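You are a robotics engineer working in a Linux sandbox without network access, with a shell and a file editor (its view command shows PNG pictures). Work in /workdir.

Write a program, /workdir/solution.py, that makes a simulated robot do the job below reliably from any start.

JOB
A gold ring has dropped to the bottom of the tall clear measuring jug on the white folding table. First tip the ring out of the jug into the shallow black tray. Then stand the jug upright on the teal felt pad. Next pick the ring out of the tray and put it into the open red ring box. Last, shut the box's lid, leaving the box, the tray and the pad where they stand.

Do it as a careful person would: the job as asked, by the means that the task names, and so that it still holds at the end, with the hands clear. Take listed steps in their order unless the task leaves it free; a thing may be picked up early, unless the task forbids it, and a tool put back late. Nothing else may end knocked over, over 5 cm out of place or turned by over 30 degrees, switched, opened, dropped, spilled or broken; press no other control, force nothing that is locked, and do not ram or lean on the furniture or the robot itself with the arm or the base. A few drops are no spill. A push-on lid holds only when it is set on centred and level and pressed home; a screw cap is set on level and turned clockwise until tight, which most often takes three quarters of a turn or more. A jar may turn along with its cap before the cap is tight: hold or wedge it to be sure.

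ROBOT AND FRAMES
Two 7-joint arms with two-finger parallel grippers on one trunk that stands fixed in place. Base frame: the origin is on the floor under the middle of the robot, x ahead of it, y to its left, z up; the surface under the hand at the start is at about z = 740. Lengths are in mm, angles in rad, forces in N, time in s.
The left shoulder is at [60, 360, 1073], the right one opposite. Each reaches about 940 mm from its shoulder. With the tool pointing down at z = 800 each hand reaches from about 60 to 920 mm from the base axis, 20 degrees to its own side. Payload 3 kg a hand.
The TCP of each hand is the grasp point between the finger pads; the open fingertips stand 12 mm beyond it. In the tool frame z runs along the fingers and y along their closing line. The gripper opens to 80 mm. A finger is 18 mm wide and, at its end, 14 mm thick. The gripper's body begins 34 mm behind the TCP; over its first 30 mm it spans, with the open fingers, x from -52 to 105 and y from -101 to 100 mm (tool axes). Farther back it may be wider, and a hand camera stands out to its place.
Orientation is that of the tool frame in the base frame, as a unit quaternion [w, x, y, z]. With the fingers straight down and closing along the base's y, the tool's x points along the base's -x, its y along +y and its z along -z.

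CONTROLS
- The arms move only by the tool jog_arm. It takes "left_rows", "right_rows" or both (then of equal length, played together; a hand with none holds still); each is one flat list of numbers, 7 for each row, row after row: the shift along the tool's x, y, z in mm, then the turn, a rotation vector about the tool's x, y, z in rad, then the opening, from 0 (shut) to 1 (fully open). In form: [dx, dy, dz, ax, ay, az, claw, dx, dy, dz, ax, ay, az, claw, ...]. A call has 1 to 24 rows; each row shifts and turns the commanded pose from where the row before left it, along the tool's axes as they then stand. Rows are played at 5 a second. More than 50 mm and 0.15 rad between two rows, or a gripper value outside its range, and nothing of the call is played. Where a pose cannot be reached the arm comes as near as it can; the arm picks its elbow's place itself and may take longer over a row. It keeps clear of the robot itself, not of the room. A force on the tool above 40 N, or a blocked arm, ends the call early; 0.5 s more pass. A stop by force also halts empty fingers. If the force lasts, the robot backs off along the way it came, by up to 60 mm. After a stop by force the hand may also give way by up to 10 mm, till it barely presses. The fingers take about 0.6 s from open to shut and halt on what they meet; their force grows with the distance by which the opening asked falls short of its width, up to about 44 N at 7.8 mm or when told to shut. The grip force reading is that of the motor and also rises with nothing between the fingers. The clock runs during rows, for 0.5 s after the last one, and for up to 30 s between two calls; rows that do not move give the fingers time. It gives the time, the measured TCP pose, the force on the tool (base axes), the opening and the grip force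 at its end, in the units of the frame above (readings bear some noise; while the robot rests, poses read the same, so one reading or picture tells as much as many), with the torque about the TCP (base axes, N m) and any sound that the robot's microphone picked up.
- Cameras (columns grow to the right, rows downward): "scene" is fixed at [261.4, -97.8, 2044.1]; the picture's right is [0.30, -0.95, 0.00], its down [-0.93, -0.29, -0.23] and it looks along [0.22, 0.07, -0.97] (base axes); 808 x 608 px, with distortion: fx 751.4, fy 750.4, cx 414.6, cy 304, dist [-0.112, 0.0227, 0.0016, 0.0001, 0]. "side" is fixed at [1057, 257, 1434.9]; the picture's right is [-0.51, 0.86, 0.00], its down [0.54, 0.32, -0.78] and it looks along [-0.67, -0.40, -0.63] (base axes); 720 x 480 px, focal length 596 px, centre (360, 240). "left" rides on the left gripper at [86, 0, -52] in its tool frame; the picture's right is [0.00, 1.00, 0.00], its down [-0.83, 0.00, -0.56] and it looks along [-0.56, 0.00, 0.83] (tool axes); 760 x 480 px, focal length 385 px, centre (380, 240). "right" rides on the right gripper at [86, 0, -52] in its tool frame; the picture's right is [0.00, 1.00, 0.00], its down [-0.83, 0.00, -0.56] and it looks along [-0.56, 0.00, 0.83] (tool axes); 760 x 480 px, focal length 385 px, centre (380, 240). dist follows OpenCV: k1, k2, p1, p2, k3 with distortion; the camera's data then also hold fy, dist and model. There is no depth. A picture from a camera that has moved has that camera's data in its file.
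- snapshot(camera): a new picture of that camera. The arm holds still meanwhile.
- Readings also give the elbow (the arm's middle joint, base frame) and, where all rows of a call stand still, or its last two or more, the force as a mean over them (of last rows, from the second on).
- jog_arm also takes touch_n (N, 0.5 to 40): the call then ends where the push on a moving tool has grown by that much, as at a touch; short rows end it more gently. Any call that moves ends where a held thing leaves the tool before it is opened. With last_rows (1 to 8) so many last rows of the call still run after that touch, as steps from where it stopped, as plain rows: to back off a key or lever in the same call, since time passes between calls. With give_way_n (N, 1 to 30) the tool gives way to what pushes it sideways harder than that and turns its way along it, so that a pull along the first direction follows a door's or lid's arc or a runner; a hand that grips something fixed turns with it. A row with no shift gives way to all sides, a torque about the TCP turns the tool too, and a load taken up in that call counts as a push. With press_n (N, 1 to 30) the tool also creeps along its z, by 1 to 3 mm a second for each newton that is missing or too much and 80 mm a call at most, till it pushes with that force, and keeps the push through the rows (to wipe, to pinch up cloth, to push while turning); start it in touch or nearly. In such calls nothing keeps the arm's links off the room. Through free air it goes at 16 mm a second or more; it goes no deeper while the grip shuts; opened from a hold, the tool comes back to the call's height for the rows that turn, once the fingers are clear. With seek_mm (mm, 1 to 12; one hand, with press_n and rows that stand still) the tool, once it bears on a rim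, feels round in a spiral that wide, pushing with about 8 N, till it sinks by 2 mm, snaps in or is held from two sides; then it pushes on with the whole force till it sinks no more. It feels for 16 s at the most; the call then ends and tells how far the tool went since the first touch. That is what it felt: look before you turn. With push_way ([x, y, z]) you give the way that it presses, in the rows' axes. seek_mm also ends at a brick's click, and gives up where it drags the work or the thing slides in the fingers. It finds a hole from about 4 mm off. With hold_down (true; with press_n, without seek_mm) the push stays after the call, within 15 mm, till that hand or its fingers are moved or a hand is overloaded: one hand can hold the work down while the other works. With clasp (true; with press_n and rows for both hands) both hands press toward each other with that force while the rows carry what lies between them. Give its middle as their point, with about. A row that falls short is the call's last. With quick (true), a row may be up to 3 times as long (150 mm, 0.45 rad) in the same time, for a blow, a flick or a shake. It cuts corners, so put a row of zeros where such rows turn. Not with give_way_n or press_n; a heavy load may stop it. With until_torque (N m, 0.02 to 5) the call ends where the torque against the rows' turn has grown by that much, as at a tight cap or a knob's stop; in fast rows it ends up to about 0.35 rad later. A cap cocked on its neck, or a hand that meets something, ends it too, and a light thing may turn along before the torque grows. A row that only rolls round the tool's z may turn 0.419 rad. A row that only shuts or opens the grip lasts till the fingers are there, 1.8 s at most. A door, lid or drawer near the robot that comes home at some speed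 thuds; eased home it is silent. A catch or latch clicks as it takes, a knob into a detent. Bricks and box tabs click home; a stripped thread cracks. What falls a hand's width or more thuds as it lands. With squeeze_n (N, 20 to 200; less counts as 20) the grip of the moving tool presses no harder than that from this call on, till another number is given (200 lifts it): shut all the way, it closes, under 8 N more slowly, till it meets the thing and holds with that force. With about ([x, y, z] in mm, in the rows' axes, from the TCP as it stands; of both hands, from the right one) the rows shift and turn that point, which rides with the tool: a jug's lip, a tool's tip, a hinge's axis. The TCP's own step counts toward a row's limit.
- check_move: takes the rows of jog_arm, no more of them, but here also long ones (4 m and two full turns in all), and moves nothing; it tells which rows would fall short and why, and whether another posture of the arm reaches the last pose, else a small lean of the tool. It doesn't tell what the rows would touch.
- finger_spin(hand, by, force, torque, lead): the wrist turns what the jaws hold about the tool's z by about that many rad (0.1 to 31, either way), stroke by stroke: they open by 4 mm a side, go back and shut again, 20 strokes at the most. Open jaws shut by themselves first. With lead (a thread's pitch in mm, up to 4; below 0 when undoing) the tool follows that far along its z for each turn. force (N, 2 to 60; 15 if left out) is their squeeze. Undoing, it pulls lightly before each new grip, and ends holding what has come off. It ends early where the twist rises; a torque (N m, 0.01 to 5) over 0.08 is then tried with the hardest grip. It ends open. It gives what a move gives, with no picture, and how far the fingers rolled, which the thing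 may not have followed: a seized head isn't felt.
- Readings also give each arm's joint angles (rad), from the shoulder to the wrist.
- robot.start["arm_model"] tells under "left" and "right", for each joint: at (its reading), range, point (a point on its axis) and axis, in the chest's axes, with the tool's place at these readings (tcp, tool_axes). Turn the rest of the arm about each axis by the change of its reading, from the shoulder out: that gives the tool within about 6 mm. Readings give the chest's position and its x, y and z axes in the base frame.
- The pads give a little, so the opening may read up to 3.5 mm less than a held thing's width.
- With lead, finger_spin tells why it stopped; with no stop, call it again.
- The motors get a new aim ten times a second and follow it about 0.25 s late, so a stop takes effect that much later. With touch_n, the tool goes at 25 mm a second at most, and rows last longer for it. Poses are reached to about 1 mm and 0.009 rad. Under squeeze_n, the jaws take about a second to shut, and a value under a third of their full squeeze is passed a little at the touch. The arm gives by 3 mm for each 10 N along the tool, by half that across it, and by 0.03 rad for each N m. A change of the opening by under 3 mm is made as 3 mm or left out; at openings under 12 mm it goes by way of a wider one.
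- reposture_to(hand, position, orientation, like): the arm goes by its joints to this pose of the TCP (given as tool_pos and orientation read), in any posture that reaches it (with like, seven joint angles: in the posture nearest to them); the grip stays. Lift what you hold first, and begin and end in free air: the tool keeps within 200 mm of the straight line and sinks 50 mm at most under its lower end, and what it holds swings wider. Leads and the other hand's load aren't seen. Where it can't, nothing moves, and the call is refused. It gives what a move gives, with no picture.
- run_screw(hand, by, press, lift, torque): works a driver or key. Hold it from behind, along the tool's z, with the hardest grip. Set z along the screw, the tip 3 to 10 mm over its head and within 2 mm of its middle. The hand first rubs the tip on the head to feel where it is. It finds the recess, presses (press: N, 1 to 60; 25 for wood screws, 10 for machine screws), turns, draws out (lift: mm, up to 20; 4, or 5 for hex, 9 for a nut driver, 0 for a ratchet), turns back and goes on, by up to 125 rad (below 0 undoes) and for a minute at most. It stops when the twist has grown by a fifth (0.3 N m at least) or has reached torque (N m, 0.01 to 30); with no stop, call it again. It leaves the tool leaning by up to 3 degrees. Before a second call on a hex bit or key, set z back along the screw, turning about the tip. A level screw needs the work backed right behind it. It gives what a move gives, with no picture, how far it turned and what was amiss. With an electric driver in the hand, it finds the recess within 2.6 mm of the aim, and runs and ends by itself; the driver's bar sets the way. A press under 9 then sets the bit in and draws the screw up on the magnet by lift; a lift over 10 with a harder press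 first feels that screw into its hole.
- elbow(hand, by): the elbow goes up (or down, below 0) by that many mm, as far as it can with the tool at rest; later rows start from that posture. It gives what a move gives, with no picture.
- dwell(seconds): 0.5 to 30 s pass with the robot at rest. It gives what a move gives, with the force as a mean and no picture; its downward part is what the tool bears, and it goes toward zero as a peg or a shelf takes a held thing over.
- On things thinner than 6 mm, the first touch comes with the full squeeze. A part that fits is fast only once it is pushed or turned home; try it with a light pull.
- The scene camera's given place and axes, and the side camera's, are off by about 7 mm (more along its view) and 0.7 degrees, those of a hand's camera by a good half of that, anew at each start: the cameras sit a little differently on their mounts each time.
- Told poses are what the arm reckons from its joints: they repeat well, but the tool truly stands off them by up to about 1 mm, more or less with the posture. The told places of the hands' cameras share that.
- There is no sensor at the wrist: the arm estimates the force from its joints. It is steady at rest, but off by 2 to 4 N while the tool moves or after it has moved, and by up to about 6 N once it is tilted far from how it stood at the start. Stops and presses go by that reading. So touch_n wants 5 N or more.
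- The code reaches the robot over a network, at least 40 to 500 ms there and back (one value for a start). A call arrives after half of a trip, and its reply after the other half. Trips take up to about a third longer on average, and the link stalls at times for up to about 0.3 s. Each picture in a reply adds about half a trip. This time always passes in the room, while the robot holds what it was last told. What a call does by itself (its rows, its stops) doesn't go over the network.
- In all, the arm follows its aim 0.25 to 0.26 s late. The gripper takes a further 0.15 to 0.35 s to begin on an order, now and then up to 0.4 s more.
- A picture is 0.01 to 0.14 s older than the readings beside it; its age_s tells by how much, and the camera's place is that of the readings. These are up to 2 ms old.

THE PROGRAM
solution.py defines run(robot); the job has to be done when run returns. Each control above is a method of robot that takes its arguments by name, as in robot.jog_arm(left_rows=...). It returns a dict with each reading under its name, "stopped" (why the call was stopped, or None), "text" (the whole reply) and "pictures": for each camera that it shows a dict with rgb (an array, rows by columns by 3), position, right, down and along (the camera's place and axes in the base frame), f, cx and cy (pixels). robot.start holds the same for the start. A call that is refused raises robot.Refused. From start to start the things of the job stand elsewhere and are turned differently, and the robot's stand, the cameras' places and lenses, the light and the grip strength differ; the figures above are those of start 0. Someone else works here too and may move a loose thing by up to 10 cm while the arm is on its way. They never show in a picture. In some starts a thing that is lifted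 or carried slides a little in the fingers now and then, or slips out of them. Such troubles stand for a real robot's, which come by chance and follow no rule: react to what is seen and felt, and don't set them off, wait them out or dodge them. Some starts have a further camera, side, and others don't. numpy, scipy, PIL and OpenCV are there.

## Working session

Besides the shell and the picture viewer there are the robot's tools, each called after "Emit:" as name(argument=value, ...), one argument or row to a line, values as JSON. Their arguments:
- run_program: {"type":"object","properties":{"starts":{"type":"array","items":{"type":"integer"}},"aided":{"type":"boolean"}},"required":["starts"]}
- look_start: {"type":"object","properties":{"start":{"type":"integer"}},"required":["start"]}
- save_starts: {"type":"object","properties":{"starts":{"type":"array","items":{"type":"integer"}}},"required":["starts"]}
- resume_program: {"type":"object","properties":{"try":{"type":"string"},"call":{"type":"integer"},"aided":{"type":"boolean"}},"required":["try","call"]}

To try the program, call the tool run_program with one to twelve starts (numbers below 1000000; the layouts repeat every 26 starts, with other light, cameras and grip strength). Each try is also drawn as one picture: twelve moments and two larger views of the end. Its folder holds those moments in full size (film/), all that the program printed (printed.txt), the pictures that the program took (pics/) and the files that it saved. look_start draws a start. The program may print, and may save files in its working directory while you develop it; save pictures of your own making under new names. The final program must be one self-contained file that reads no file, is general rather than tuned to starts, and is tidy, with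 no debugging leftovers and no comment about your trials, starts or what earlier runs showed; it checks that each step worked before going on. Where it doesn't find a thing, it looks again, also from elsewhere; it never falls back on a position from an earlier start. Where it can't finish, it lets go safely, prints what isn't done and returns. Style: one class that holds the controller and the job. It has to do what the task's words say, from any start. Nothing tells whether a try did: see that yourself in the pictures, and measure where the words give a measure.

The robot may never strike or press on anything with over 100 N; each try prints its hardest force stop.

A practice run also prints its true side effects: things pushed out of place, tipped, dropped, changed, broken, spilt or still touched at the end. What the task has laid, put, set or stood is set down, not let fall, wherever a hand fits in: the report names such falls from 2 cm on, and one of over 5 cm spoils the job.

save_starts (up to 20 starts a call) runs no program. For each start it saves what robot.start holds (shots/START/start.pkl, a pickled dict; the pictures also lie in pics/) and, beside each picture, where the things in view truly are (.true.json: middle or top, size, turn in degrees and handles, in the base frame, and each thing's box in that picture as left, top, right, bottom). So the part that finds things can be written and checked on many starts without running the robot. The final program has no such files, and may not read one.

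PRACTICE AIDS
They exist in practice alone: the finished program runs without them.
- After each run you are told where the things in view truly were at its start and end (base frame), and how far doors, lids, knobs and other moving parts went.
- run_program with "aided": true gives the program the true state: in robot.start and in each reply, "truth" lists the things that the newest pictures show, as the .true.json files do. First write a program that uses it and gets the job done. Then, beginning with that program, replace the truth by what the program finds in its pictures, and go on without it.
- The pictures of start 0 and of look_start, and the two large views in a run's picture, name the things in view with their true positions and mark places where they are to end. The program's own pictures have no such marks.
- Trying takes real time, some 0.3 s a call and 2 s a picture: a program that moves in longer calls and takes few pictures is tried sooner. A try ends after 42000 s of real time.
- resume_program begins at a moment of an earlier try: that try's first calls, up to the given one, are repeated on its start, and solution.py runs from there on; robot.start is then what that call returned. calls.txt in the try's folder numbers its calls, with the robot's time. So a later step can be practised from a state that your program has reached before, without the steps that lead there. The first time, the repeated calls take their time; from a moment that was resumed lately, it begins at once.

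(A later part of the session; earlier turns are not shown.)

```bash
cd /workdir && sed -n 1,420p solution.py
```

```text
"""Tip a ring from a jug into a tray, stand the jug on its pad, box the ring and shut the box.

Lengths are in mm and angles in rad. A pose is a 4 x 4 matrix in the base frame, a place is
(x, y, yaw) on the table, and a pixel is the complex number column + row * 1j.
"""
import copy
import itertools
import math
from collections import Counter
from types import SimpleNamespace

import cv2
import numpy as np
from scipy.ndimage import maximum_filter
from scipy.optimize import least_squares
from scipy.spatial import cKDTree
from scipy.spatial.transform import Rotation

X, Y, Z = np.eye(3)
DEG = math.pi / 180
HANDS = ("right", "left")
OTHER = {"left": "right", "right": "left"}
TABLE = 740.0
AREA = (150.0, 1050.0, -650.0, 450.0)

# The things, each in its own frame with z = 0 on the table. The jug's spout, the box's hinge
# and the long sides of tray and pad lie along x.
JUG_RIM, JUG_FOOT, JUG_HEIGHT, HANDLE_WIDTH = 60.0, 47.0, 120.0, 22.0
JUG_LIP = np.array([71.0, 0.0, JUG_HEIGHT])
JUG_HOLD, JUG_SAG = np.array([-93.0, 0.0, 105.0]), 15 * DEG
PAD_HALF, PAD_TOP = (75.0, 55.0), 6.5
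TRAY_HALF, TRAY_RIM, TRAY_FLOOR = (99.0, 59.0), 24.0, 4.0
BOX_HALF, BOX_RIM, BOX_FLOOR = 30.0, 28.0, 12.0
HINGE = np.array([31.0, 0.0, BOX_RIM])
LID_OPEN, LID_STEEP, LID_LENGTH, LID_THICK = 100 * DEG, 50 * DEG, 61.0, 18.0
CLASP_TIP, CLASP_SPAN, CLASP_HALF = 66.7, (2.0, 6.7), 8.0
RING_OUTER, RING_INNER, RING_HEIGHT = 11.6, 7.8, 8.0
BULK = {"jug": [((-62, -62, 0), (72, 62, 122)), ((-103, -12, 20), (-55, 12, 115))],
        "pad": [((-75, -55, 0), (75, 55, 8))],
        "tray": [((-100, -60, 0), (100, 60, 25))],
        "box": [((-30, -30, 0), (30, 30, 30)), ((28, -30, 25), (60, 30, 94))]}

# The hand, in the tool frame.
TIP, FINGER_HALF, FINGER_THICK, FULL_OPENING = 12.0, 9.0, 14.0, 80.0
CAMERA = np.array([[0.0, -0.827, -0.5622, 86.0],
                   [1.0, 0.0, 0.0, 0.0],
                   [0.0, -0.5622, 0.827, -52.0],
                   [0.0, 0.0, 0.0, 1.0]])
TIP_SEAMS = [((8.8, 2, 10.1), (8.8, 8, 10.1)), ((8.8, 9.4, 8), (8.8, 9.4, -3)), ((7, 8.55, -4.93), (-7, 8.55, -4.93))]
HAND_BLOCKS = np.array([[(-32, -102, -105), (32, 102, -34)],
                        [(-52, -18, -80), (-27, 18, -44)],
                        [(70, -24, -79), (106, 24, -48)],
                        [(25, -24, -105), (85, 24, -72)],
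                        [(-50, -50, -160), (50, 50, -105)],
                        [(0, -70, -150), (95, 70, -115)]], float)


# ---------------------------------------------------------------------------------- geometry

def frame(position=(0, 0, 0), turn=(0, 0, 0)):
    pose = np.eye(4)
    pose[:3, :3] = cv2.Rodrigues(np.asarray(turn, float))[0]
    pose[:3, 3] = position
    return pose


def spin(turn):
    return frame(turn=turn)


def on_table(place, height=0.0):
    return frame((place[0], place[1], TABLE + height), place[2] * Z)


def place_of(pose):
    return np.r_[pose[:2, 3], math.atan2(pose[1, 0], pose[0, 0])]


def within(place, half, point):
    """Whether a point lies over the rectangle with these half sides that stands at a place."""
    return (np.abs(unapply(on_table(place), point)[:2]) < half).all()


def pointing_down(yaw, lean=(0, 0, 0)):
    """The tool with its camera on the side opposite to yaw, then turned by the vector lean."""
    return spin(lean) @ spin(yaw * Z) @ spin(math.pi * Y)


def apply(pose, points):
    return np.asarray(points, float) @ pose[:3, :3].T + pose[:3, 3]


def unapply(pose, points):
    return (np.asarray(points, float) - pose[:3, 3]) @ pose[:3, :3]


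def heading(angle):
    return np.stack([np.cos(angle), np.sin(angle), np.zeros_like(angle)], -1)


def grid(*axes):
    return np.array(list(itertools.product(*axes)), float)


def between(start, end, share):
    """Poses part of the way from start to end; both are stacks of poses."""
    turns = Rotation.from_matrix(end[:, :3, :3] @ start[:, :3, :3].transpose(0, 2, 1))
    poses = start + share * (end - start)
    poses[:, :3, :3] = Rotation.from_rotvec(share * turns.as_rotvec()).as_matrix() @ start[:, :3, :3]
    return poses


def apart(start, end):
    """The distance and the angle between poses, or between stacks of them."""
    trace = (start[..., :3, :3] * end[..., :3, :3]).sum((-1, -2))
    return (np.linalg.norm(end[..., :3, 3] - start[..., :3, 3], axis=-1),
            np.arccos(np.clip((trace - 1) / 2, -1, 1)))


def rounded(half, radius, height):
    """The corner points of a level rectangle with round corners, anticlockwise."""
    angles = np.repeat(np.arange(4), 4) * math.pi / 2 + np.tile(np.arange(4), 4) * math.pi / 6
    corners = np.repeat([(1, 1), (-1, 1), (-1, -1), (1, -1)], 4, 0) * np.subtract(half, radius)
    return np.c_[corners, np.full(16, height)] + radius * heading(angles)


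def slab(half, radius, bottom, top, bevel_below, bevel_above):
    """The corner points of a block with round corners and rounded edges below and above."""
    layers = []
    for angle in (0, math.pi / 4, math.pi / 2):
        for height, bevel, inward in ((bottom, bevel_below, 1), (top, bevel_above, -1)):
            inset = bevel * (1 - math.cos(angle))
            layers.append(rounded(np.subtract(half, inset), radius - inset,
                                  height + inward * bevel * (1 - math.sin(angle))))
    return np.vstack(layers)


def strokes(corners, spacing, closed=True):
    """Evenly spread points along a line through the corners, and the line's direction at each."""
    corners = np.vstack([corners, corners[:1]]) if closed else np.asarray(corners, float)
    legs = np.diff(corners, axis=0)
    lengths = np.linalg.norm(legs, axis=1) + 1e-9
    ends = np.cumsum(lengths)
    along = np.arange(spacing / 2, ends[-1], spacing)
    leg = np.searchsorted(ends, along)
    directions = legs[leg] / lengths[leg, None]
    return corners[leg + 1] - directions * (ends[leg] - along)[:, None], directions


def circle(radius, height, start=0.0, end=2 * math.pi):
    return radius * heading(np.linspace(start, end, 48)) + height * Z


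def lid_frame(angle):
    """In this frame the lid reaches from its hinge along -x and is thick along z."""
    return frame(HINGE, angle * Y)


def solids(kind, lid=LID_OPEN):
    """The convex parts that make up the look of pad, tray or box."""
    if kind == "pad":
        return [slab(PAD_HALF, 7.7, 0, 6.8, 3, 3)]
    if kind == "tray":
        return [slab(TRAY_HALF, 10.5, 0, 23.5, 6.5, 0)]
    shell = slab((29.4, 29.8), 7.5, 1.7, 16.5, 5.2, 5.9) - 32.1 * X
    return [slab((29.9, 29.9), 7.9, 0, 27.5, 5.3, 1), apply(lid_frame(lid), shell)]


def jug_lines():
    """The rim with its spout, and both sides of the handle."""
    lines = [np.vstack([JUG_LIP, circle(JUG_RIM, JUG_HEIGHT, 28 * DEG, 332 * DEG), JUG_LIP])]
    for side in (-HANDLE_WIDTH / 2, HANDLE_WIDTH / 2):
        lines.append([(-62, side, 108), (-82, side, 108), (-92, side, 103), (-96, side, 92)])
    return lines


def finger_blocks(opening):
    """The tip and the wider root of each finger, as lowest and highest corners."""
    inner = opening / 2
    blocks = np.array([[(-FINGER_HALF, inner, -6), (FINGER_HALF, inner + FINGER_THICK, TIP)],
                       [(-11, inner, -34), (11, inner + 25, -8)]])
    return np.vstack([blocks, np.sort(blocks * (1, -1, 1), axis=1)])


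# ------------------------------------------------------------------------------------ vision

GOLD = 0.22


def project(view, points):
    local = unapply(view.pose, points)
    depth = np.maximum(local[..., 2], 1e-3)
    return (local[..., 0] + 1j * local[..., 1]) / depth * view.focus + view.centre


def sample(image, pixels):
    """The image's values at a 2-d array of pixels, and zero outside of it."""
    if np.iscomplexobj(image):
        return sample(image.real.copy(), pixels) + 1j * sample(image.imag.copy(), pixels)
    where = np.clip(np.dstack([pixels.real, pixels.imag]), -9, 9999).astype(np.float32)
    return np.vstack([cv2.remap(image, where[first:first + 30000], None, cv2.INTER_LINEAR)
                      for first in range(0, len(where), 30000)])


def polygon(pixels):
    return np.c_[pixels.real, pixels.imag].astype(np.float32)


def cover(view, pose, block):
    """Mark the part of a view that shows a block as not free."""
    corners = project(view, apply(pose, grid(*(block + [[-1.5], [1.5]]).T)))
    cv2.fillConvexPoly(view.free, cv2.convexHull(polygon(corners)).astype(np.int32), 0)


def make_view(picture, tool, opening, mount):
    """A hand camera's picture with its white balanced, its pose, and the part free of fingers."""
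    rgb = picture["rgb"].astype(np.float32)
    view = SimpleNamespace(pose=tool @ mount, focus=picture["f"], free=np.ones(rgb.shape[:2], np.float32),
                           centre=complex(picture["cx"] - 0.5, picture["cy"] - 0.5))
    for block in finger_blocks(opening):
        cover(view, tool, block)
    colours = rgb[::4, ::4][view.free[::4, ::4] > 0]
    light = colours.min(1)
    white = np.median(colours[light >= 0.8 * np.percentile(light, 95)], axis=0)
    view.rgb = rgb / np.maximum(white, 1)
    return view


def calibrate(pictures, opening):
    """The camera's pose on the hand, from where it shows the dark tips of the open fingers.
    In the brightest of several pictures, these stand out from whatever lies behind them."""
    view = make_view(pictures[0], np.eye(4), opening, CAMERA)
    grey = cv2.GaussianBlur(np.max([picture["rgb"].mean(2, np.float32) for picture in pictures], 0), (0, 0), 0.7)
    seams = np.array([np.linspace(*ends, 12) for ends in TIP_SEAMS]) + (opening / 2) * Y
    seams = np.vstack([seams, seams * (1, -1, 1)])
    lines = project(view, seams)
    normals = -1j * (lines[:, -1] - lines[:, 0]) * np.sign(seams[:, 0, 1])
    points, normals = seams.reshape(-1, 3), np.repeat(normals / np.abs(normals), 12)

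    def pixels(error):
        view.pose = frame(error[:3]) @ frame(CAMERA[:3, 3], error[3:]) @ frame(-CAMERA[:3, 3]) @ CAMERA
        return project(view, points)

    light, span = np.log(grey + 20), np.arange(-20, 20.1, 1.0)
    shifts = grid(span, span, span)
    shown = project(view, points - shifts[:, None])
    outer, inner = sample(light, shown + 3 * normals), sample(light, shown - 3 * normals)
    steps = np.clip(outer - inner, -0.5, 0.5) * (np.minimum(outer, inner) > math.log(20))
    error = np.r_[shifts[np.argmax(steps.mean(1) - 1e-4 * (shifts ** 2).sum(1))], 0, 0, 0]
    spread = np.repeat([4.0, 0.005], 3)
    for reach in (6, 4):
        offsets = np.arange(-reach, reach + 0.1, 0.25)
        profile = sample(grey, pixels(error)[:, None] + normals[:, None] * offsets)
        rise = profile[:, 4:] - profile[:, :-4]
        clear = (profile.min(1) > 0) & (rise.max(1) > 4)
        rise = np.maximum(rise - 0.6 * rise.max(1, keepdims=True), 0) + 1e-9
        edges = pixels(error) + normals * (rise @ offsets[2:-2]) / rise.sum(1)
        error = least_squares(lambda e: np.r_[clear * ((pixels(e) - edges) / normals).real / 2, e / spread],
                              error, x_scale=spread, loss="soft_l1").x
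    pixels(error)
    return view.pose


def plan_points(area, step, height):
    """A level grid of points with x down its rows and y along its columns."""
    xs, ys = np.meshgrid(np.arange(area[0], area[1], step), np.arange(area[2], area[3], step),
                         indexing="ij")
    return np.dstack([xs, ys, np.full_like(xs, height)])


def peaks(score, window, count):
    tops = np.argwhere(score == maximum_filter(score, window))
    return [tuple(top) for top in tops[np.argsort(-score[tuple(tops.T)])[:count]]]


def tint(view, kind):
    """A one-channel picture in which the thing stands out."""
    red, green, blue = np.moveaxis(view.rgb, 2, 0)
    if kind == "pad":
        return np.minimum(green, blue) - red
    if kind == "box":
        return red - green - 2 * np.abs(green - blue)
    if kind == "ring":
        return np.minimum(red - blue, 2 * (green - blue)) / (red + 0.08)
    return -0.4 * np.log(view.rgb.mean(2) + 0.1)


def edge_field(image, free, blur, kind):
    """Edge directions as complex numbers of size up to 1. Clear glass has no darker side, so for
    the jug their angles are doubled, and much fainter edges count."""
    smooth = cv2.GaussianBlur(image, (0, 0), blur)
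    slope = (cv2.Sobel(smooth, -1, 1, 0) + 1j * cv2.Sobel(smooth, -1, 0, 1)) * (blur / 8)
    size = np.abs(slope) + 1e-9
    if kind == "jug":
        return (free * slope ** 2 / (size * (size + 0.003))).astype(np.complex64)
    return (free * slope / (size + 0.02)).astype(np.complex64)


def outline(view, kind, place, lid):
    """Points and directions, in the thing's frame, of the edges that the view should show."""
    if kind == "jug":
        lines = [strokes(line, spacing, False) for line, spacing in zip(jug_lines(), (4, 1.5, 1.5))]
        return [np.vstack(part) for part in zip(*lines)]
    pose = on_table(place)
    parts = solids(kind, lid)
    shown = [polygon(project(view, apply(pose, part))) for part in parts]
    hulls = [cv2.convexHull(corners, returnPoints=False)[:, 0] for corners in shown]
    lines = []
    for index, part in enumerate(parts):
        points, directions = strokes(part[hulls[index]], 4)
        bare = np.ones(len(points), bool)
        if len(parts) == 2:
            cover = shown[1 - index][hulls[1 - index]]
            bare = np.array([cv2.pointPolygonTest(cover, pixel, True) < -2
                             for pixel in polygon(project(view, apply(pose, points))).tolist()])
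        lines.append((points[bare], directions[bare]))
    return [np.vstack(part) for part in zip(*lines)]


def edge_fit(view, field, kind, poses, points, directions, share):
    """How well the picture's edges bear out an outline at each of some poses.
    It costs nothing that part of the outline is out of sight, as long as this share is seen."""
    def pixels(local):
        return project(view, local @ poses[:, :3, :3].transpose(0, 2, 1) + poses[:, None, :3, 3])

    here = pixels(points)
    inward = 1j * (pixels(points + directions) - here)
    inward /= np.abs(inward) + 1e-9
    fit = (sample(field, here) * inward.conj() ** (2 if kind == "jug" else 1)).real
    return fit.mean(1) / np.maximum(sample(view.free, here).mean(1), share)


def agreement(view, field, kind, places, lid, share):
    """How well the picture's edges bear out the thing at each of some neighbouring places."""
    points, directions = outline(view, kind, places.mean(0), lid)
    if len(points) < 20:
        return np.zeros(len(places))
    return edge_fit(view, field, kind, np.array([on_table(place) for place in places]), points, directions, share)


def jug_slide(view, jug):
    """The turn about the grip, in the jug's frame, that the holding hand's camera clearly shows, if any."""
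    lines = [strokes(circle(*size), 2, False) for size in ((JUG_FOOT - 1.5, 1), (JUG_RIM, JUG_HEIGHT - 1))]
    options = grid(np.arange(-35, 35.1, 0.5) * DEG, (-2, 0, 2), (-1, 0, 1))
    poses = np.array([jug @ frame(JUG_HOLD, angle * Y) @ frame((x, y, 0) - JUG_HOLD) for angle, x, y in options])
    field = edge_field(tint(view, "jug"), view.free, 1.5, "jug")
    scores = edge_fit(view, field, "jug", poses, *(np.vstack(part) for part in zip(*lines)), 0.5)
    angle = options[scores.argmax(), 0]
    if abs(angle) > 4 * DEG and scores.max() > scores[np.abs(options[:, 0] - angle) > 4 * DEG].max() + 0.08:
        return frame(JUG_HOLD, angle * Y) @ frame(-JUG_HOLD)
    return None


def guesses(view, kind):
    """Rough places at which the picture, seen as a plan, has an outline like the thing's top."""
    top, step, yaws, count = {
        "jug": (circle(JUG_RIM, JUG_HEIGHT), 2.0, [0.0], 3),
        "pad": (rounded(PAD_HALF, 8, 5), 4.0, np.arange(0, 180, 7.5) * DEG, 2),
        "tray": (rounded(TRAY_HALF, 10, 18), 4.0, np.arange(0, 180, 5) * DEG, 5),
        "box": (rounded((BOX_HALF, BOX_HALF), 8, 22), 4.0, np.arange(0, 90, 15) * DEG, 3)}[kind]
    plan = plan_points(AREA, step, TABLE + top[0, 2])
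    pixels = project(view, plan)
    free = cv2.erode(sample(view.free, pixels), np.ones((7, 7)))
    field = edge_field(sample(cv2.GaussianBlur(tint(view, kind), (0, 0), 0.8), pixels), free, 1.0, kind)
    points, directions = strokes(top, step)
    reach = int(np.linalg.norm(points[:, :2], axis=1).max() / step) + 2
    scores = []
    for yaw in yaws:
        cells = np.round(apply(spin(yaw * Z), points)[:, :2] / step).astype(int) + reach
        inward = apply(spin((yaw + math.pi / 2) * Z), directions) @ (1j, 1, 0)
        kernel = np.zeros((2 * reach + 1,) * 2, np.complex64)
        kernel[tuple(cells.T)] = inward ** (2 if kind == "jug" else 1)
        scores.append(sum(cv2.filter2D(part(field).copy(), -1, part(kernel).copy(),
                                       borderType=cv2.BORDER_CONSTANT) for part in (np.real, np.imag)))
    scores = np.array(scores)
    return [np.r_[plan[cell][:2], yaws[scores.argmax(0)[cell]]]
            for cell in peaks(scores.max(0), int(40 / step), count)]


def refine(view, kind, starts, lid, share=0.9):
    """The score (0 to 1) and the place of the best match near any of some starting places."""
    image = tint(view, kind)
    pixel = np.linalg.norm(on_table(starts[0])[:3, 3] - view.pose[:3, 3]) / view.focus
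    size = {"box": 45.0, "jug": 70.0}.get(kind, 100.0)
    for step in (3.0, 1.2, 0.4):
        blur = max(step / pixel, 1.0)
        field = edge_field(image, view.free, min(blur, 1.5) if kind == "jug" else blur, kind)
        moves = grid(*[np.arange(-2, 3) * step] * 3) / (1, 1, size)
        scores = np.array([agreement(view, field, kind, start + moves, lid, share) for start in starts])
        start, move = np.unravel_index(scores.argmax(), scores.shape)
        starts = [starts[start] + moves[move]]
    return scores.max(), starts[0]


def find_thing(view, kind, lid=LID_OPEN):
    """The score and the place of the best match for jug, pad, tray or box anywhere in the view."""
    turns = np.arange(0, 360, 15 if kind in ("jug", "box") else 360) * DEG
    return max((refine(view, kind, guess + np.outer(turns, Z), lid) for guess in guesses(view, kind)),
               key=lambda match: match[0])


def fit_ring(view, gold, spot, floor):
    """The ring, flat or on its edge, whose shape best matches the gold near a spot on a floor,
    with the way in which its green gem points."""
    step, size = 0.5, 40
    centre = np.r_[spot[:2], TABLE + floor + RING_HEIGHT]
    plan = plan_points(np.repeat(spot[:2], 2) + 32 * np.array([-1, 1, -1, 1]), step, centre[2])
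    seen = sample(gold, project(view, plan))
    radius, angle, height = grid(np.linspace(RING_INNER, RING_OUTER, 9), np.arange(0, 360, 2) * DEG,
                                 np.linspace(-0.5, 0.5, 9) * RING_HEIGHT).T
    body = radius[:, None] * heading(angle) + height[:, None] * Z
    eye, rings = view.pose[:3, 3], []
    for axis in [Z, *heading(np.arange(0, 180, 12) * DEG)]:
        flat = axis[2] == 1
        middle = np.r_[spot[:2], TABLE + floor + (RING_HEIGHT / 2 if flat else RING_OUTER)]
        rays = apply(frame(middle, np.cross(Z, axis) * math.pi / 2), body) - eye
        shadow = eye + rays * (centre[2] - eye[2]) / rays[:, 2:]
        cells = np.clip(np.round((shadow - centre)[:, :2] / step).astype(int) + size, 0, 2 * size)
        shape = np.zeros((2 * size + 1,) * 2, np.float32)
        np.maximum.at(shape, tuple(cells.T), np.where(rays[:, 2] > rays[:, 2].max() - 1 - 99 * (not flat), 1, 0.6))
```

```bash
cd /workdir && sed -n 420,830p solution.py
```

```text
        np.maximum.at(shape, tuple(cells.T), np.where(rays[:, 2] > rays[:, 2].max() - 1 - 99 * (not flat), 1, 0.6))
        shape = cv2.GaussianBlur(cv2.morphologyEx(shape, cv2.MORPH_CLOSE, np.ones((3, 3))), (0, 0), 1.5)
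        scores = cv2.matchTemplate(seen, shape, cv2.TM_CCOEFF_NORMED)
        row, column = np.unravel_index(scores.argmax(), scores.shape)
        shift = (plan[row + size, column + size] - centre) * (middle[2] - eye[2]) / (centre[2] - eye[2])
        rings.append(SimpleNamespace(score=scores.max(), middle=middle + shift, axis=axis, flat=flat, floor=floor))
    ring = max(rings, key=lambda ring: ring.score)
    ways = heading(np.arange(0, 360, 10) * DEG)
    green = sample(view.rgb[..., 1] - view.rgb[..., 0], project(view, ring.middle + ways[:, None] * [[13], [14.5]]))
    ring.gem = ways[green.sum(1).argmax()]
    return ring


def shows_gold(view, point):
    """Whether the view shows gold at a point, or right beside it."""
    near = point + grid(*[(-4, 0, 4)] * 3)
    return sample(tint(view, "ring") * view.free, project(view, near[:, None])).max() > GOLD


def find_rings(view, spot, reach, floor):
    """The rings that the view shows on a level floor around a spot, the best match first."""
    plan = plan_points(np.repeat(spot[:2], 2) + reach * np.array([-1, 1, -1, 1]), 1.0, TABLE + floor + RING_HEIGHT)
    gold = np.clip(cv2.GaussianBlur(tint(view, "ring"), (0, 0), 0.6) * view.free, 0, 0.4)
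    patches = (sample(gold, project(view, plan)) > GOLD).astype(np.uint8)
    _, _, sizes, middles = cv2.connectedComponentsWithStats(cv2.morphologyEx(patches, cv2.MORPH_CLOSE, np.ones((9, 9))))
    rings = [fit_ring(view, gold, plan[round(row), round(column)], floor)
             for (*_, width, height, area), (column, row) in zip(sizes[1:], middles[1:])
             if area > 50 and 13 < max(width, height) < 42]
    return sorted((ring for ring in rings if ring.score > GOOD_MATCH["ring"]), key=lambda ring: -ring.score)


def texture(view):
    """A half-size picture of the fine detail alone, and its camera matrix."""
    light = np.log(cv2.resize(cv2.GaussianBlur(view.rgb, (0, 0), 0.8), None, fx=0.5, fy=0.5,
                              interpolation=cv2.INTER_AREA) + 0.15)
    free = cv2.erode(view.free, np.ones((13, 13)))[::2, ::2]
    detail = (light - cv2.GaussianBlur(light, (0, 0), 2.5)) * free[..., None]
    centre = view.centre / 2 - 0.25 - 0.25j
    return detail, np.array([[view.focus / 2, 0, centre.real], [0, view.focus / 2, centre.imag], [0, 0, 1]])


def relief(views):
    """Points above the table that the first view shows and the others bear out at the same height."""
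    def dot(a, b):
        return cv2.blur(cv2.transform(a * b, np.ones((1, 3))), (7, 7))

    (detail, lens), *others = [texture(view) for view in views]
    origin, to_ray = views[0].pose[:3, 3], views[0].pose[:3, :3] @ np.linalg.inv(lens)
    energy = dot(detail, detail)
    drops = 1 / np.linspace(1 / (origin[2] - TABLE - 330), 1 / origin[2], 110)
    likeness = np.ones((len(drops),) + energy.shape, np.float32)
    for level, drop in enumerate(drops):
        for view, (seen, other_lens) in zip(views[1:], others):
            shift = np.eye(3) - np.outer(origin - view.pose[:3, 3], Z) / drop
            warped = cv2.warpPerspective(seen, other_lens @ view.pose[:3, :3].T @ shift @ to_ray, energy.shape[::-1],
                                         flags=cv2.INTER_LINEAR | cv2.WARP_INVERSE_MAP)
            alike = 2 * dot(detail, warped) / (energy + dot(warped, warped) + 2e-4)
            likeness[level] = np.minimum(likeness[level], alike)
    best = likeness.argmax(0)
    rivals = np.where(np.abs(np.arange(len(drops))[:, None, None] - best) > 4, likeness, 0).max(0)
    marked = (detail ** 2).sum(2) > 0.5 * energy
    rows, columns = np.nonzero(marked & (likeness.max(0) > np.maximum(rivals + 0.15, 0.6)))
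    rays = np.c_[columns, rows, np.ones(len(rows))] @ to_ray.T
    points = origin - rays / rays[:, 2:] * drops[best[rows, columns], None]
    return points[(points[:, 2] > TABLE + 45) & (rays[:, 2] < -0.2)]


def shows_bare(view, points):
    """Whether the view shows nothing but the even white of the table at each point."""
    light = np.log(cv2.GaussianBlur(view.rgb.min(2), (0, 0), 1.5) * view.free + 0.05)
    low, high = cv2.erode(light, np.ones((7, 7))), cv2.dilate(light, np.ones((7, 7)))
    return sample(np.float32((high - low < 0.06) & (low > -0.5)), project(view, points)[:, None])[:, 0] > 0.5


def find_clutter(views, places):
    """Points on whatever else stands on the table, from views that were taken in threes."""
    for view, (kind, place) in itertools.product(views, places.items()):
        for block in BULK[kind]:
            cover(view, on_table(place), np.array(block))
    clouds = [relief(group[first:] + group[:first])
              for group in zip(views[::3], views[1::3], views[2::3]) for first in range(3)]
    points = np.vstack(clouds)
    votes = sum(cKDTree(cloud).query_ball_point(points, 10, return_length=True) >= 3 for cloud in clouds)
    points = points[votes >= 2]
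    points = points[~np.any([shows_bare(view, points) for view in views], 0)]
    points = np.unique(np.round(points / 12), axis=0) * 12
    return points[cKDTree(points).query_ball_point(points, 40, return_length=True) >= 5]


def without(clutter, kind, place):
    """The clutter less the points that lie on a known thing or just over it."""
    local = unapply(on_table(place), clutter)
    return clutter[np.min([block_gap(local, np.add(block, [0 * Z, 50 * Z])) for block in BULK[kind]], 0) > 12]


def filled(clutter):
    """The points together with all that lies under them."""
    below = (clutter[:, None] - np.arange(0, 400, 12)[:, None] * Z).reshape(-1, 3)
    below = below[(below[:, 2] > TABLE + 20) & (below[:, 2] % 24 == 0)]
    return np.unique(np.vstack([clutter, below]), axis=0)


# ------------------------------------------------------------------------ arms and clearance

def make_arm(model, chest):
    """An arm's joint axes, limits and tool pose in the base frame, at the joint readings zero."""
    points = apply(chest, model["point"])
    axes = np.array(model["axis"]) @ chest[:3, :3].T
    axes /= np.linalg.norm(axes, axis=1, keepdims=True)
    twists = np.zeros((7, 4, 4))
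    twists[:, :3, :3] = np.cross(np.eye(3), axes[:, None])
    twists[:, :3, 3] = np.cross(points, axes)
    tool = frame(model["tcp"], Rotation.from_matrix(np.transpose(model["tool_axes"])).as_rotvec())
    limits = np.array(model["range"], float)
    limits[3, 0] = max(limits[3, 0], 0.65)  # short of a straight elbow
    return SimpleNamespace(zero=np.array(model["at"]), limits=limits, points=points, axes=axes,
                           twists=twists, tool=chest @ tool)


def forward(arm, joints):
    """For a stack of postures: the tool's poses, and each joint's point and axis."""
    motion = np.tile(np.eye(4), (len(joints), 1, 1))
    points, axes = [], []
    for index, twist in enumerate(arm.twists):
        points.append(motion[:, :3, :3] @ arm.points[index] + motion[:, :3, 3])
        axes.append(motion[:, :3, :3] @ arm.axes[index])
        angle = (joints[:, index] - arm.zero[index])[:, None, None]
        motion = motion @ (np.eye(4) + np.sin(angle) * twist + (1 - np.cos(angle)) * (twist @ twist))
    return motion @ arm.tool, np.stack(points, 1), np.stack(axes, 1)


def inverse(arm, goals, joints, rounds):
    """Postures for the goals, found from those given, and their slack: the angle left to the
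    nearest joint limit, or -1 where the goal is out of reach."""
    low, high = arm.limits.T
    for _ in range(rounds):
        tools, points, axes = forward(arm, joints)
        turns = Rotation.from_matrix(goals[:, :3, :3] @ tools[:, :3, :3].transpose(0, 2, 1))
        miss = np.c_[(goals - tools)[:, :3, 3] / 300, turns.as_rotvec()][..., None]
        rates = np.dstack([np.cross(axes, tools[:, None, :3, 3] - points) / 300, axes])
        jacobian = rates.transpose(0, 2, 1)
        ease = 0.1 * (np.maximum(low + 0.5 - joints, 0) - np.maximum(joints - high + 0.5, 0))
        ease[:, 2] -= 0.03 * joints[:, 2]
        pull = np.linalg.solve(jacobian @ rates + 1e-3 * np.eye(6), miss - jacobian @ ease[..., None])
        step = ease + (rates @ pull)[..., 0]
        joints = np.clip(joints + step / np.maximum(np.abs(step).max(1, keepdims=True) / 0.4, 1), low, high)
    distance, angle = apart(forward(arm, joints)[0], goals)
    slack = np.minimum(joints - low, high - joints).min(1)
    return joints, np.where((distance < 4) & (angle < 0.02), slack, -1.0)


def postures(arm, goals):
    """Elbow-up postures for the goals, and their slack."""
    joints = np.tile([0.0, 0.4, 0.0, 1.8, 0.0, 0.9, 0.0], (len(goals), 1))
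    outward = goals[:, :3, 3] - 200 * goals[:, :3, 2] - arm.points[0]
    mirror = np.sign(arm.axes[0, 2])
    joints[:, 0] = mirror * np.arctan2(outward[:, 1], outward[:, 0])
    relative = forward(arm, joints)[0][:, :3, :3].transpose(0, 2, 1) @ goals[:, :3, :3]
    roll = np.arctan2(relative[:, 1, 0] - relative[:, 0, 1], relative[:, 0, 0] + relative[:, 1, 1])
    middle = arm.limits[6].mean()
    joints[:, 6] = (mirror * roll - middle + math.pi) % (2 * math.pi) - math.pi + middle
    return inverse(arm, goals, joints, 25)


def follow(arm, joints, paths):
    """The postures along a stack of paths, each begun in its own posture, and the least slack."""
    trail, slack = [joints], np.full(len(paths), np.inf)
    for start, end in zip(paths.transpose(1, 0, 2, 3), paths.transpose(1, 0, 2, 3)[1:]):
        distance, angle = apart(start, end)
        steps = int(max(distance.max() / 60, angle.max() / 0.35)) + 1
        for step in range(1, steps + 1):
            joints, left = inverse(arm, between(start, end, step / steps), joints, 4)
            trail.append(joints)
            slack = np.minimum(slack, left)
    return np.stack(trail, 1), slack


def arm_balls(tools, points):
    """Balls (x, y, z, radius) that fill upper arm, forearm and wrist, for a stack of postures."""
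    flange = tools[:, :3, 3] - 170 * tools[:, :3, 2]
    wrist = tools[:, :3, 3] - 260 * tools[:, :3, 2]
    forearm = [points[:, 3] + share * (points[:, 4] - points[:, 3]) for share in np.linspace(0, 1, 6)]
    upper = [points[:, 1] + share * (points[:, 3] - points[:, 1]) for share in (0.35, 0.7)]
    centres = np.stack(upper + forearm + [(points[:, 4] + wrist) / 2, wrist, flange], 1)
    return np.dstack([centres, np.full(centres.shape[:2], 65.0)])


def balls(points, radius):
    return np.c_[points, np.full(len(points), radius)]


def thing_balls(kind, place, lid):
    """Small balls along the edges by which a thing could be struck."""
    if kind == "jug":
        lines = jug_lines() + [circle(radius, height) for radius, height in ((52, 45), (56, 85))]
        lines.append([(-96, 0, 92), (-96, 0, 25)])
        return balls(apply(on_table(place), np.vstack([strokes(line, 10, False)[0] for line in lines])), 5)
    if kind == "tray":
        lines = [rounded(np.subtract(TRAY_HALF, 1), 9, TRAY_RIM - 1)]
    elif kind == "box":
        lines = [rounded((BOX_HALF - 2, BOX_HALF - 2), 4, BOX_RIM - 2)]
    else:
        lines = [rounded((28, 28), 2, thick) - (LID_LENGTH - 30) * X for thick in (2, LID_THICK - 2)]
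        lines.append(grid([2 - CLASP_TIP], [-6, 6], [4.5]))
        lines = [apply(lid_frame(lid), line) for line in lines]
    return balls(apply(on_table(place), np.vstack([strokes(line, 4)[0] for line in lines])), 2)


def block_gap(points, block):
    outside = np.abs(points - block.mean(0)) - (block[1] - block[0]) / 2
    return np.linalg.norm(np.maximum(outside, 0), axis=-1) + np.minimum(outside.max(-1), 0)


def jug_gap(points):
    """The gap to a held jug, which is taken to reach as low as it would if it sagged in the fingers."""
    height = points[..., 2]
    radius = JUG_FOOT + (JUG_RIM - JUG_FOOT) * np.clip(height / JUG_HEIGHT, 0, 1)
    foot = -JUG_SAG * np.maximum(points[..., 0] - JUG_HOLD[0], 0)
    outside = np.stack([np.hypot(points[..., 0], points[..., 1]) - radius, foot - height, height - JUG_HEIGHT], -1)
    return np.linalg.norm(np.maximum(outside, 0), axis=-1) + np.minimum(outside.max(-1), 0)


def clearance(arm, trail, obstacles, opening, hold):
    """The least gap to the obstacles and the table for each posture. Gaps at the fingers count
    threefold and those at a held jug twofold, as these have to come close to things."""
    tools, points, _ = forward(arm, trail)
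    corners = np.vstack([grid(*block.T) for block in HAND_BLOCKS])
    gaps = np.minimum((tools[:, 2, :3] @ corners.T).min(1) + tools[:, 2, 3] - TABLE - 25, 50)
    links = arm_balls(tools, points)
    for radius in np.unique(obstacles[:, 3]):
        tree = cKDTree(obstacles[obstacles[:, 3] == radius, :3])
        nearest, _ = tree.query(links[..., :3], distance_upper_bound=250)
        gaps = np.minimum(gaps, (nearest - links[..., 3]).min(1) - radius)
    for first in range(0, len(tools), 200):
        some = tools[first:first + 200]
        local = (obstacles[:, :3] - some[:, None, :3, 3]) @ some[:, :3, :3]
        which, ball = np.nonzero((local ** 2).sum(-1) < (240 + obstacles[:, 3]) ** 2)
        near, radius = local[which, ball], obstacles[ball, 3]
        found = [block_gap(near, block) - radius for block in HAND_BLOCKS]
        found += [3 * (block_gap(near, block) - radius) for block in finger_blocks(opening)]
        if hold is not None:
            found.append(2 * (jug_gap(apply(hold, near)) - radius))
        np.minimum.at(gaps, first + which, np.min(found, 0))
    return gaps


def whole_arm(arm, joints, hold):
    """Balls that fill an arm, its hand and the jug if it holds one."""
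    tools, points, _ = forward(arm, joints[None])
    centres = grid([0, 55], [-60, 0, 60], [-50])
    if hold is not None:
        centres = np.vstack([centres, unapply(hold, grid([-40, 10], [0], [40, 90]))])
    column = np.linspace(points[0, 1], points[0, 1] - 280 * Z, 4)
    return np.vstack([arm_balls(tools, points)[0], balls(apply(tools[0], centres), 65), balls(column, 85)])


def hidden_share(eyes, targets, blockers):
    """For each eye, the share of the targets that lie behind one of the balls."""
    sights = (targets - eyes[:, None])[:, :, None]
    centres = (blockers[:, :3] - eyes[:, None])[:, None]
    along = np.clip((sights * centres).sum(-1) / (sights ** 2).sum(-1), 0, 1)
    return (np.linalg.norm(centres - along[..., None] * sights, axis=-1) < blockers[:, 3]).any(2).mean(1)


# ------------------------------------------------------------------------------------- paths

def raised(pose, height):
    return frame(height * Z) @ pose


def no_lower(pose, level):
    return raised(pose, max(level - pose[2, 3], 0))


def backed(pose, distance):
    return pose @ frame(-distance * Z)


def leans(*angles):
    """No lean, and each of the angles toward eight sides, as rotation vectors."""
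    return [np.zeros(3)] + [angle * DEG * heading(side * math.pi / 4) for angle in angles for side in range(8)]


def aimed(target, distance, yaw, lean):
    """A tool pose whose camera looks down and shows the target above the fingers."""
    camera = spin(lean) @ spin(yaw * Z) @ spin(math.pi * (X + Y) / math.sqrt(2))
    camera[:3, 3] = target - distance * camera[:3, :3] @ (0, -0.13, 1)
    return camera @ np.linalg.inv(CAMERA)


def tilted(spot, yaw, tilt, height):
    """The jug tilted with its lip over the spot and its lowest point this high over the table."""
    lip = height + max(JUG_HEIGHT * math.cos(tilt) - (JUG_LIP[0] - JUG_FOOT) * math.sin(tilt), 0)
    return on_table((spot[0], spot[1], yaw), lip) @ spin(tilt * Y) @ frame(-JUG_LIP)


def pour_path(tray, yaw, lift, extra):
    """The jug's poses from beside the tray to the steepest tilt. With extra, it stays that many mm
    higher and tips that many degrees farther."""
    along = np.abs(heading(yaw - tray[2])[:2]) + 1e-6
    behind = np.clip(min(TRAY_HALF / along) - 45, 0, 30)
    spot = tray[:2] - behind * heading(yaw)[:2]
    stages = ((45, max(lift, 60)), (75, 46), (88, 28), (98, 16), (108, 11), (120 + extra, 11))
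    return [tilted(spot, yaw, tilt * DEG, height + extra) for tilt, height in stages]


def tips_at(tool, opening, spot, height, inward=0.0):
    """The tool, turned as given, with the middle of its fingertips over the spot and their lowest
    corner this high over the table. With inward, the point that far toward the lowest edge is."""
    pose = tool.copy()
    corners = tip_corners(tool, opening)
    lowest = corners[corners[:, 2] < corners[:, 2].min() + 0.5].mean(0)
    point = (1 - inward) * corners.mean(0) + inward * lowest
    pose[:3, 3] = spot[0] - point[0], spot[1] - point[1], TABLE + height - lowest[2]
    return pose


def tip_corners(tool, opening):
    side = opening / 2 + FINGER_THICK
    return grid([-FINGER_HALF, FINGER_HALF], [-side, side], [TIP]) @ tool[:3, :3].T


def lid_path(tool, start, preload):
    """Poses of the shut fingers, in the box's frame, that take a steep lid half down, or else shut it.

    A push from behind would slide the light box. So the fingertips bear down on a steep lid's end,
    which holds the box on the table, and move as far as the point that they touch. Tips that face
    backward would skid off the clasp: these set their lowest edge on the lid beside it.
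    """
    across = np.arange(-28, 29, 1.0)
    skin = np.vstack([grid([-CLASP_TIP], across[np.abs(across) <= CLASP_HALF], np.linspace(*CLASP_SPAN, 5)),
                      grid([-LID_LENGTH], across, np.arange(0, LID_THICK, 1.0)),
                      grid(np.arange(-LID_LENGTH, -15, 1.0), across, [LID_THICK])])
    pose, front = tips_at(tool, 0, (0, 0), -TABLE, 0.5), tip_corners(tool, 0)[:, 0].min()
    if start <= LID_STEEP:
        start, end = start + 12 * DEG, 0.0
        pose[0, 3] = apply(lid_frame(start), (-50, 0, LID_THICK))[0] - front
    elif tool[0, 2] > 0.2 and start > 80 * DEG:
        end = 52 * DEG
        pose = tips_at(tool, 0, apply(lid_frame(start), (-LID_LENGTH, math.copysign(23, tool[1, 2]), 6)), -TABLE, 1.0)
    else:
        end = 32 * DEG
        pose[0, 3] = max(apply(lid_frame(start), skin), key=lambda point: point[2])[0] - front - 6
    path = []
    angles, step = np.linspace(start, end, round((start - end) / (4 * DEG)) + 1, retstep=True)
    for angle in angles:
        points = apply(lid_frame(angle), skin)
        local = unapply(pose, points)
        rise = (local[:, 2] - TIP) / pose[2, 2]
        under = (np.abs(local[:, :2] - np.outer(rise, pose[2, :2])) <= (FINGER_HALF, FINGER_THICK)).all(1)
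        if not under.any():
            return []
        touch = np.argmax(np.where(under, rise, -np.inf))
        path.append(raised(pose, rise[touch] - np.interp(angle, (65 * DEG, 82 * DEG), (0, preload))))
        pose[0, 3] += (points[touch, 2] - HINGE[2]) * step
    return path


# --------------------------------------------------------------------------------------- job

PARKING = {"left": (380, 560, 1150), "right": (380, -560, 1150)}
SURVEY = {"left": [(390, 110, 1220, 3), (540, 130, 1220, 15), (470, 10, 1220, 18)],
          "right": [(390, -200, 1220, 3), (540, -230, 1220, 15), (480, -100, 1220, 18),
                    (550, -50, 1290, 34), (620, -130, 1240, 34), (560, -200, 1300, 34)]}
SEARCH_SPOTS = [(x, y) for x in (560, 760, 360) for y in (100, -150, -400)]
ARM_MARGIN = 45.0
ATTEMPTS = 10
PAD_PLAY = (15.0, 11.0)
RING_SQUEEZE, RING_CARRY = 20.0, TABLE + 57
THINGS = ("jug", "pad", "tray", "box")
RING_BEDS = {"box": ((BOX_HALF - 6, BOX_HALF - 6), BOX_FLOOR), "tray": (TRAY_HALF, TRAY_FLOOR),
             "pad": (PAD_HALF, PAD_TOP)}
GOOD_MATCH = {"jug": 0.5, "pad": 0.5, "tray": 0.6, "box": 0.55, "ring": 0.68}


class RingJob:
    """Drives the two arms through the job. Each step returns whether it saw that it worked."""

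    def __init__(self, robot):
        self.robot = robot
        self.state = dict(robot.start)
        turn = Rotation.from_matrix(np.transpose(self.state["chest axes"])).as_rotvec()
        chest = frame(self.state["chest position"], turn)
        self.arms = {hand: make_arm(self.state["arm_model"][hand], chest) for hand in HANDS}
        self.asked = {hand: FULL_OPENING for hand in HANDS}
        self.mounts = {}
        self.places = {}
        self.lid = LID_OPEN
        self.clutter = np.empty((0, 3))
        self.first_views = []
        self.busy = None
        self.hold = None
        self.ring = None
        self.ring_spot = None
        self.spare_spot = None
        self.count = Counter()
        self.chosen = []

    # ------------------------------------------------------------------------- readings, moves

    def call(self, control, **arguments):
        reply = getattr(self.robot, control)(**arguments)
        self.state.update(reply)
        if "left the tool" in (reply.get("stopped") or ""):
            self.state.update(self.robot.dwell(seconds=1.5))  # the fingers shut, what fell comes to rest
        return reply

    def tool(self, hand):
        w, x, y, z = self.state[hand + "_orientation"]
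        return frame(self.state[hand + "_tool_pos"], Rotation.from_quat([x, y, z, w]).as_rotvec())
```

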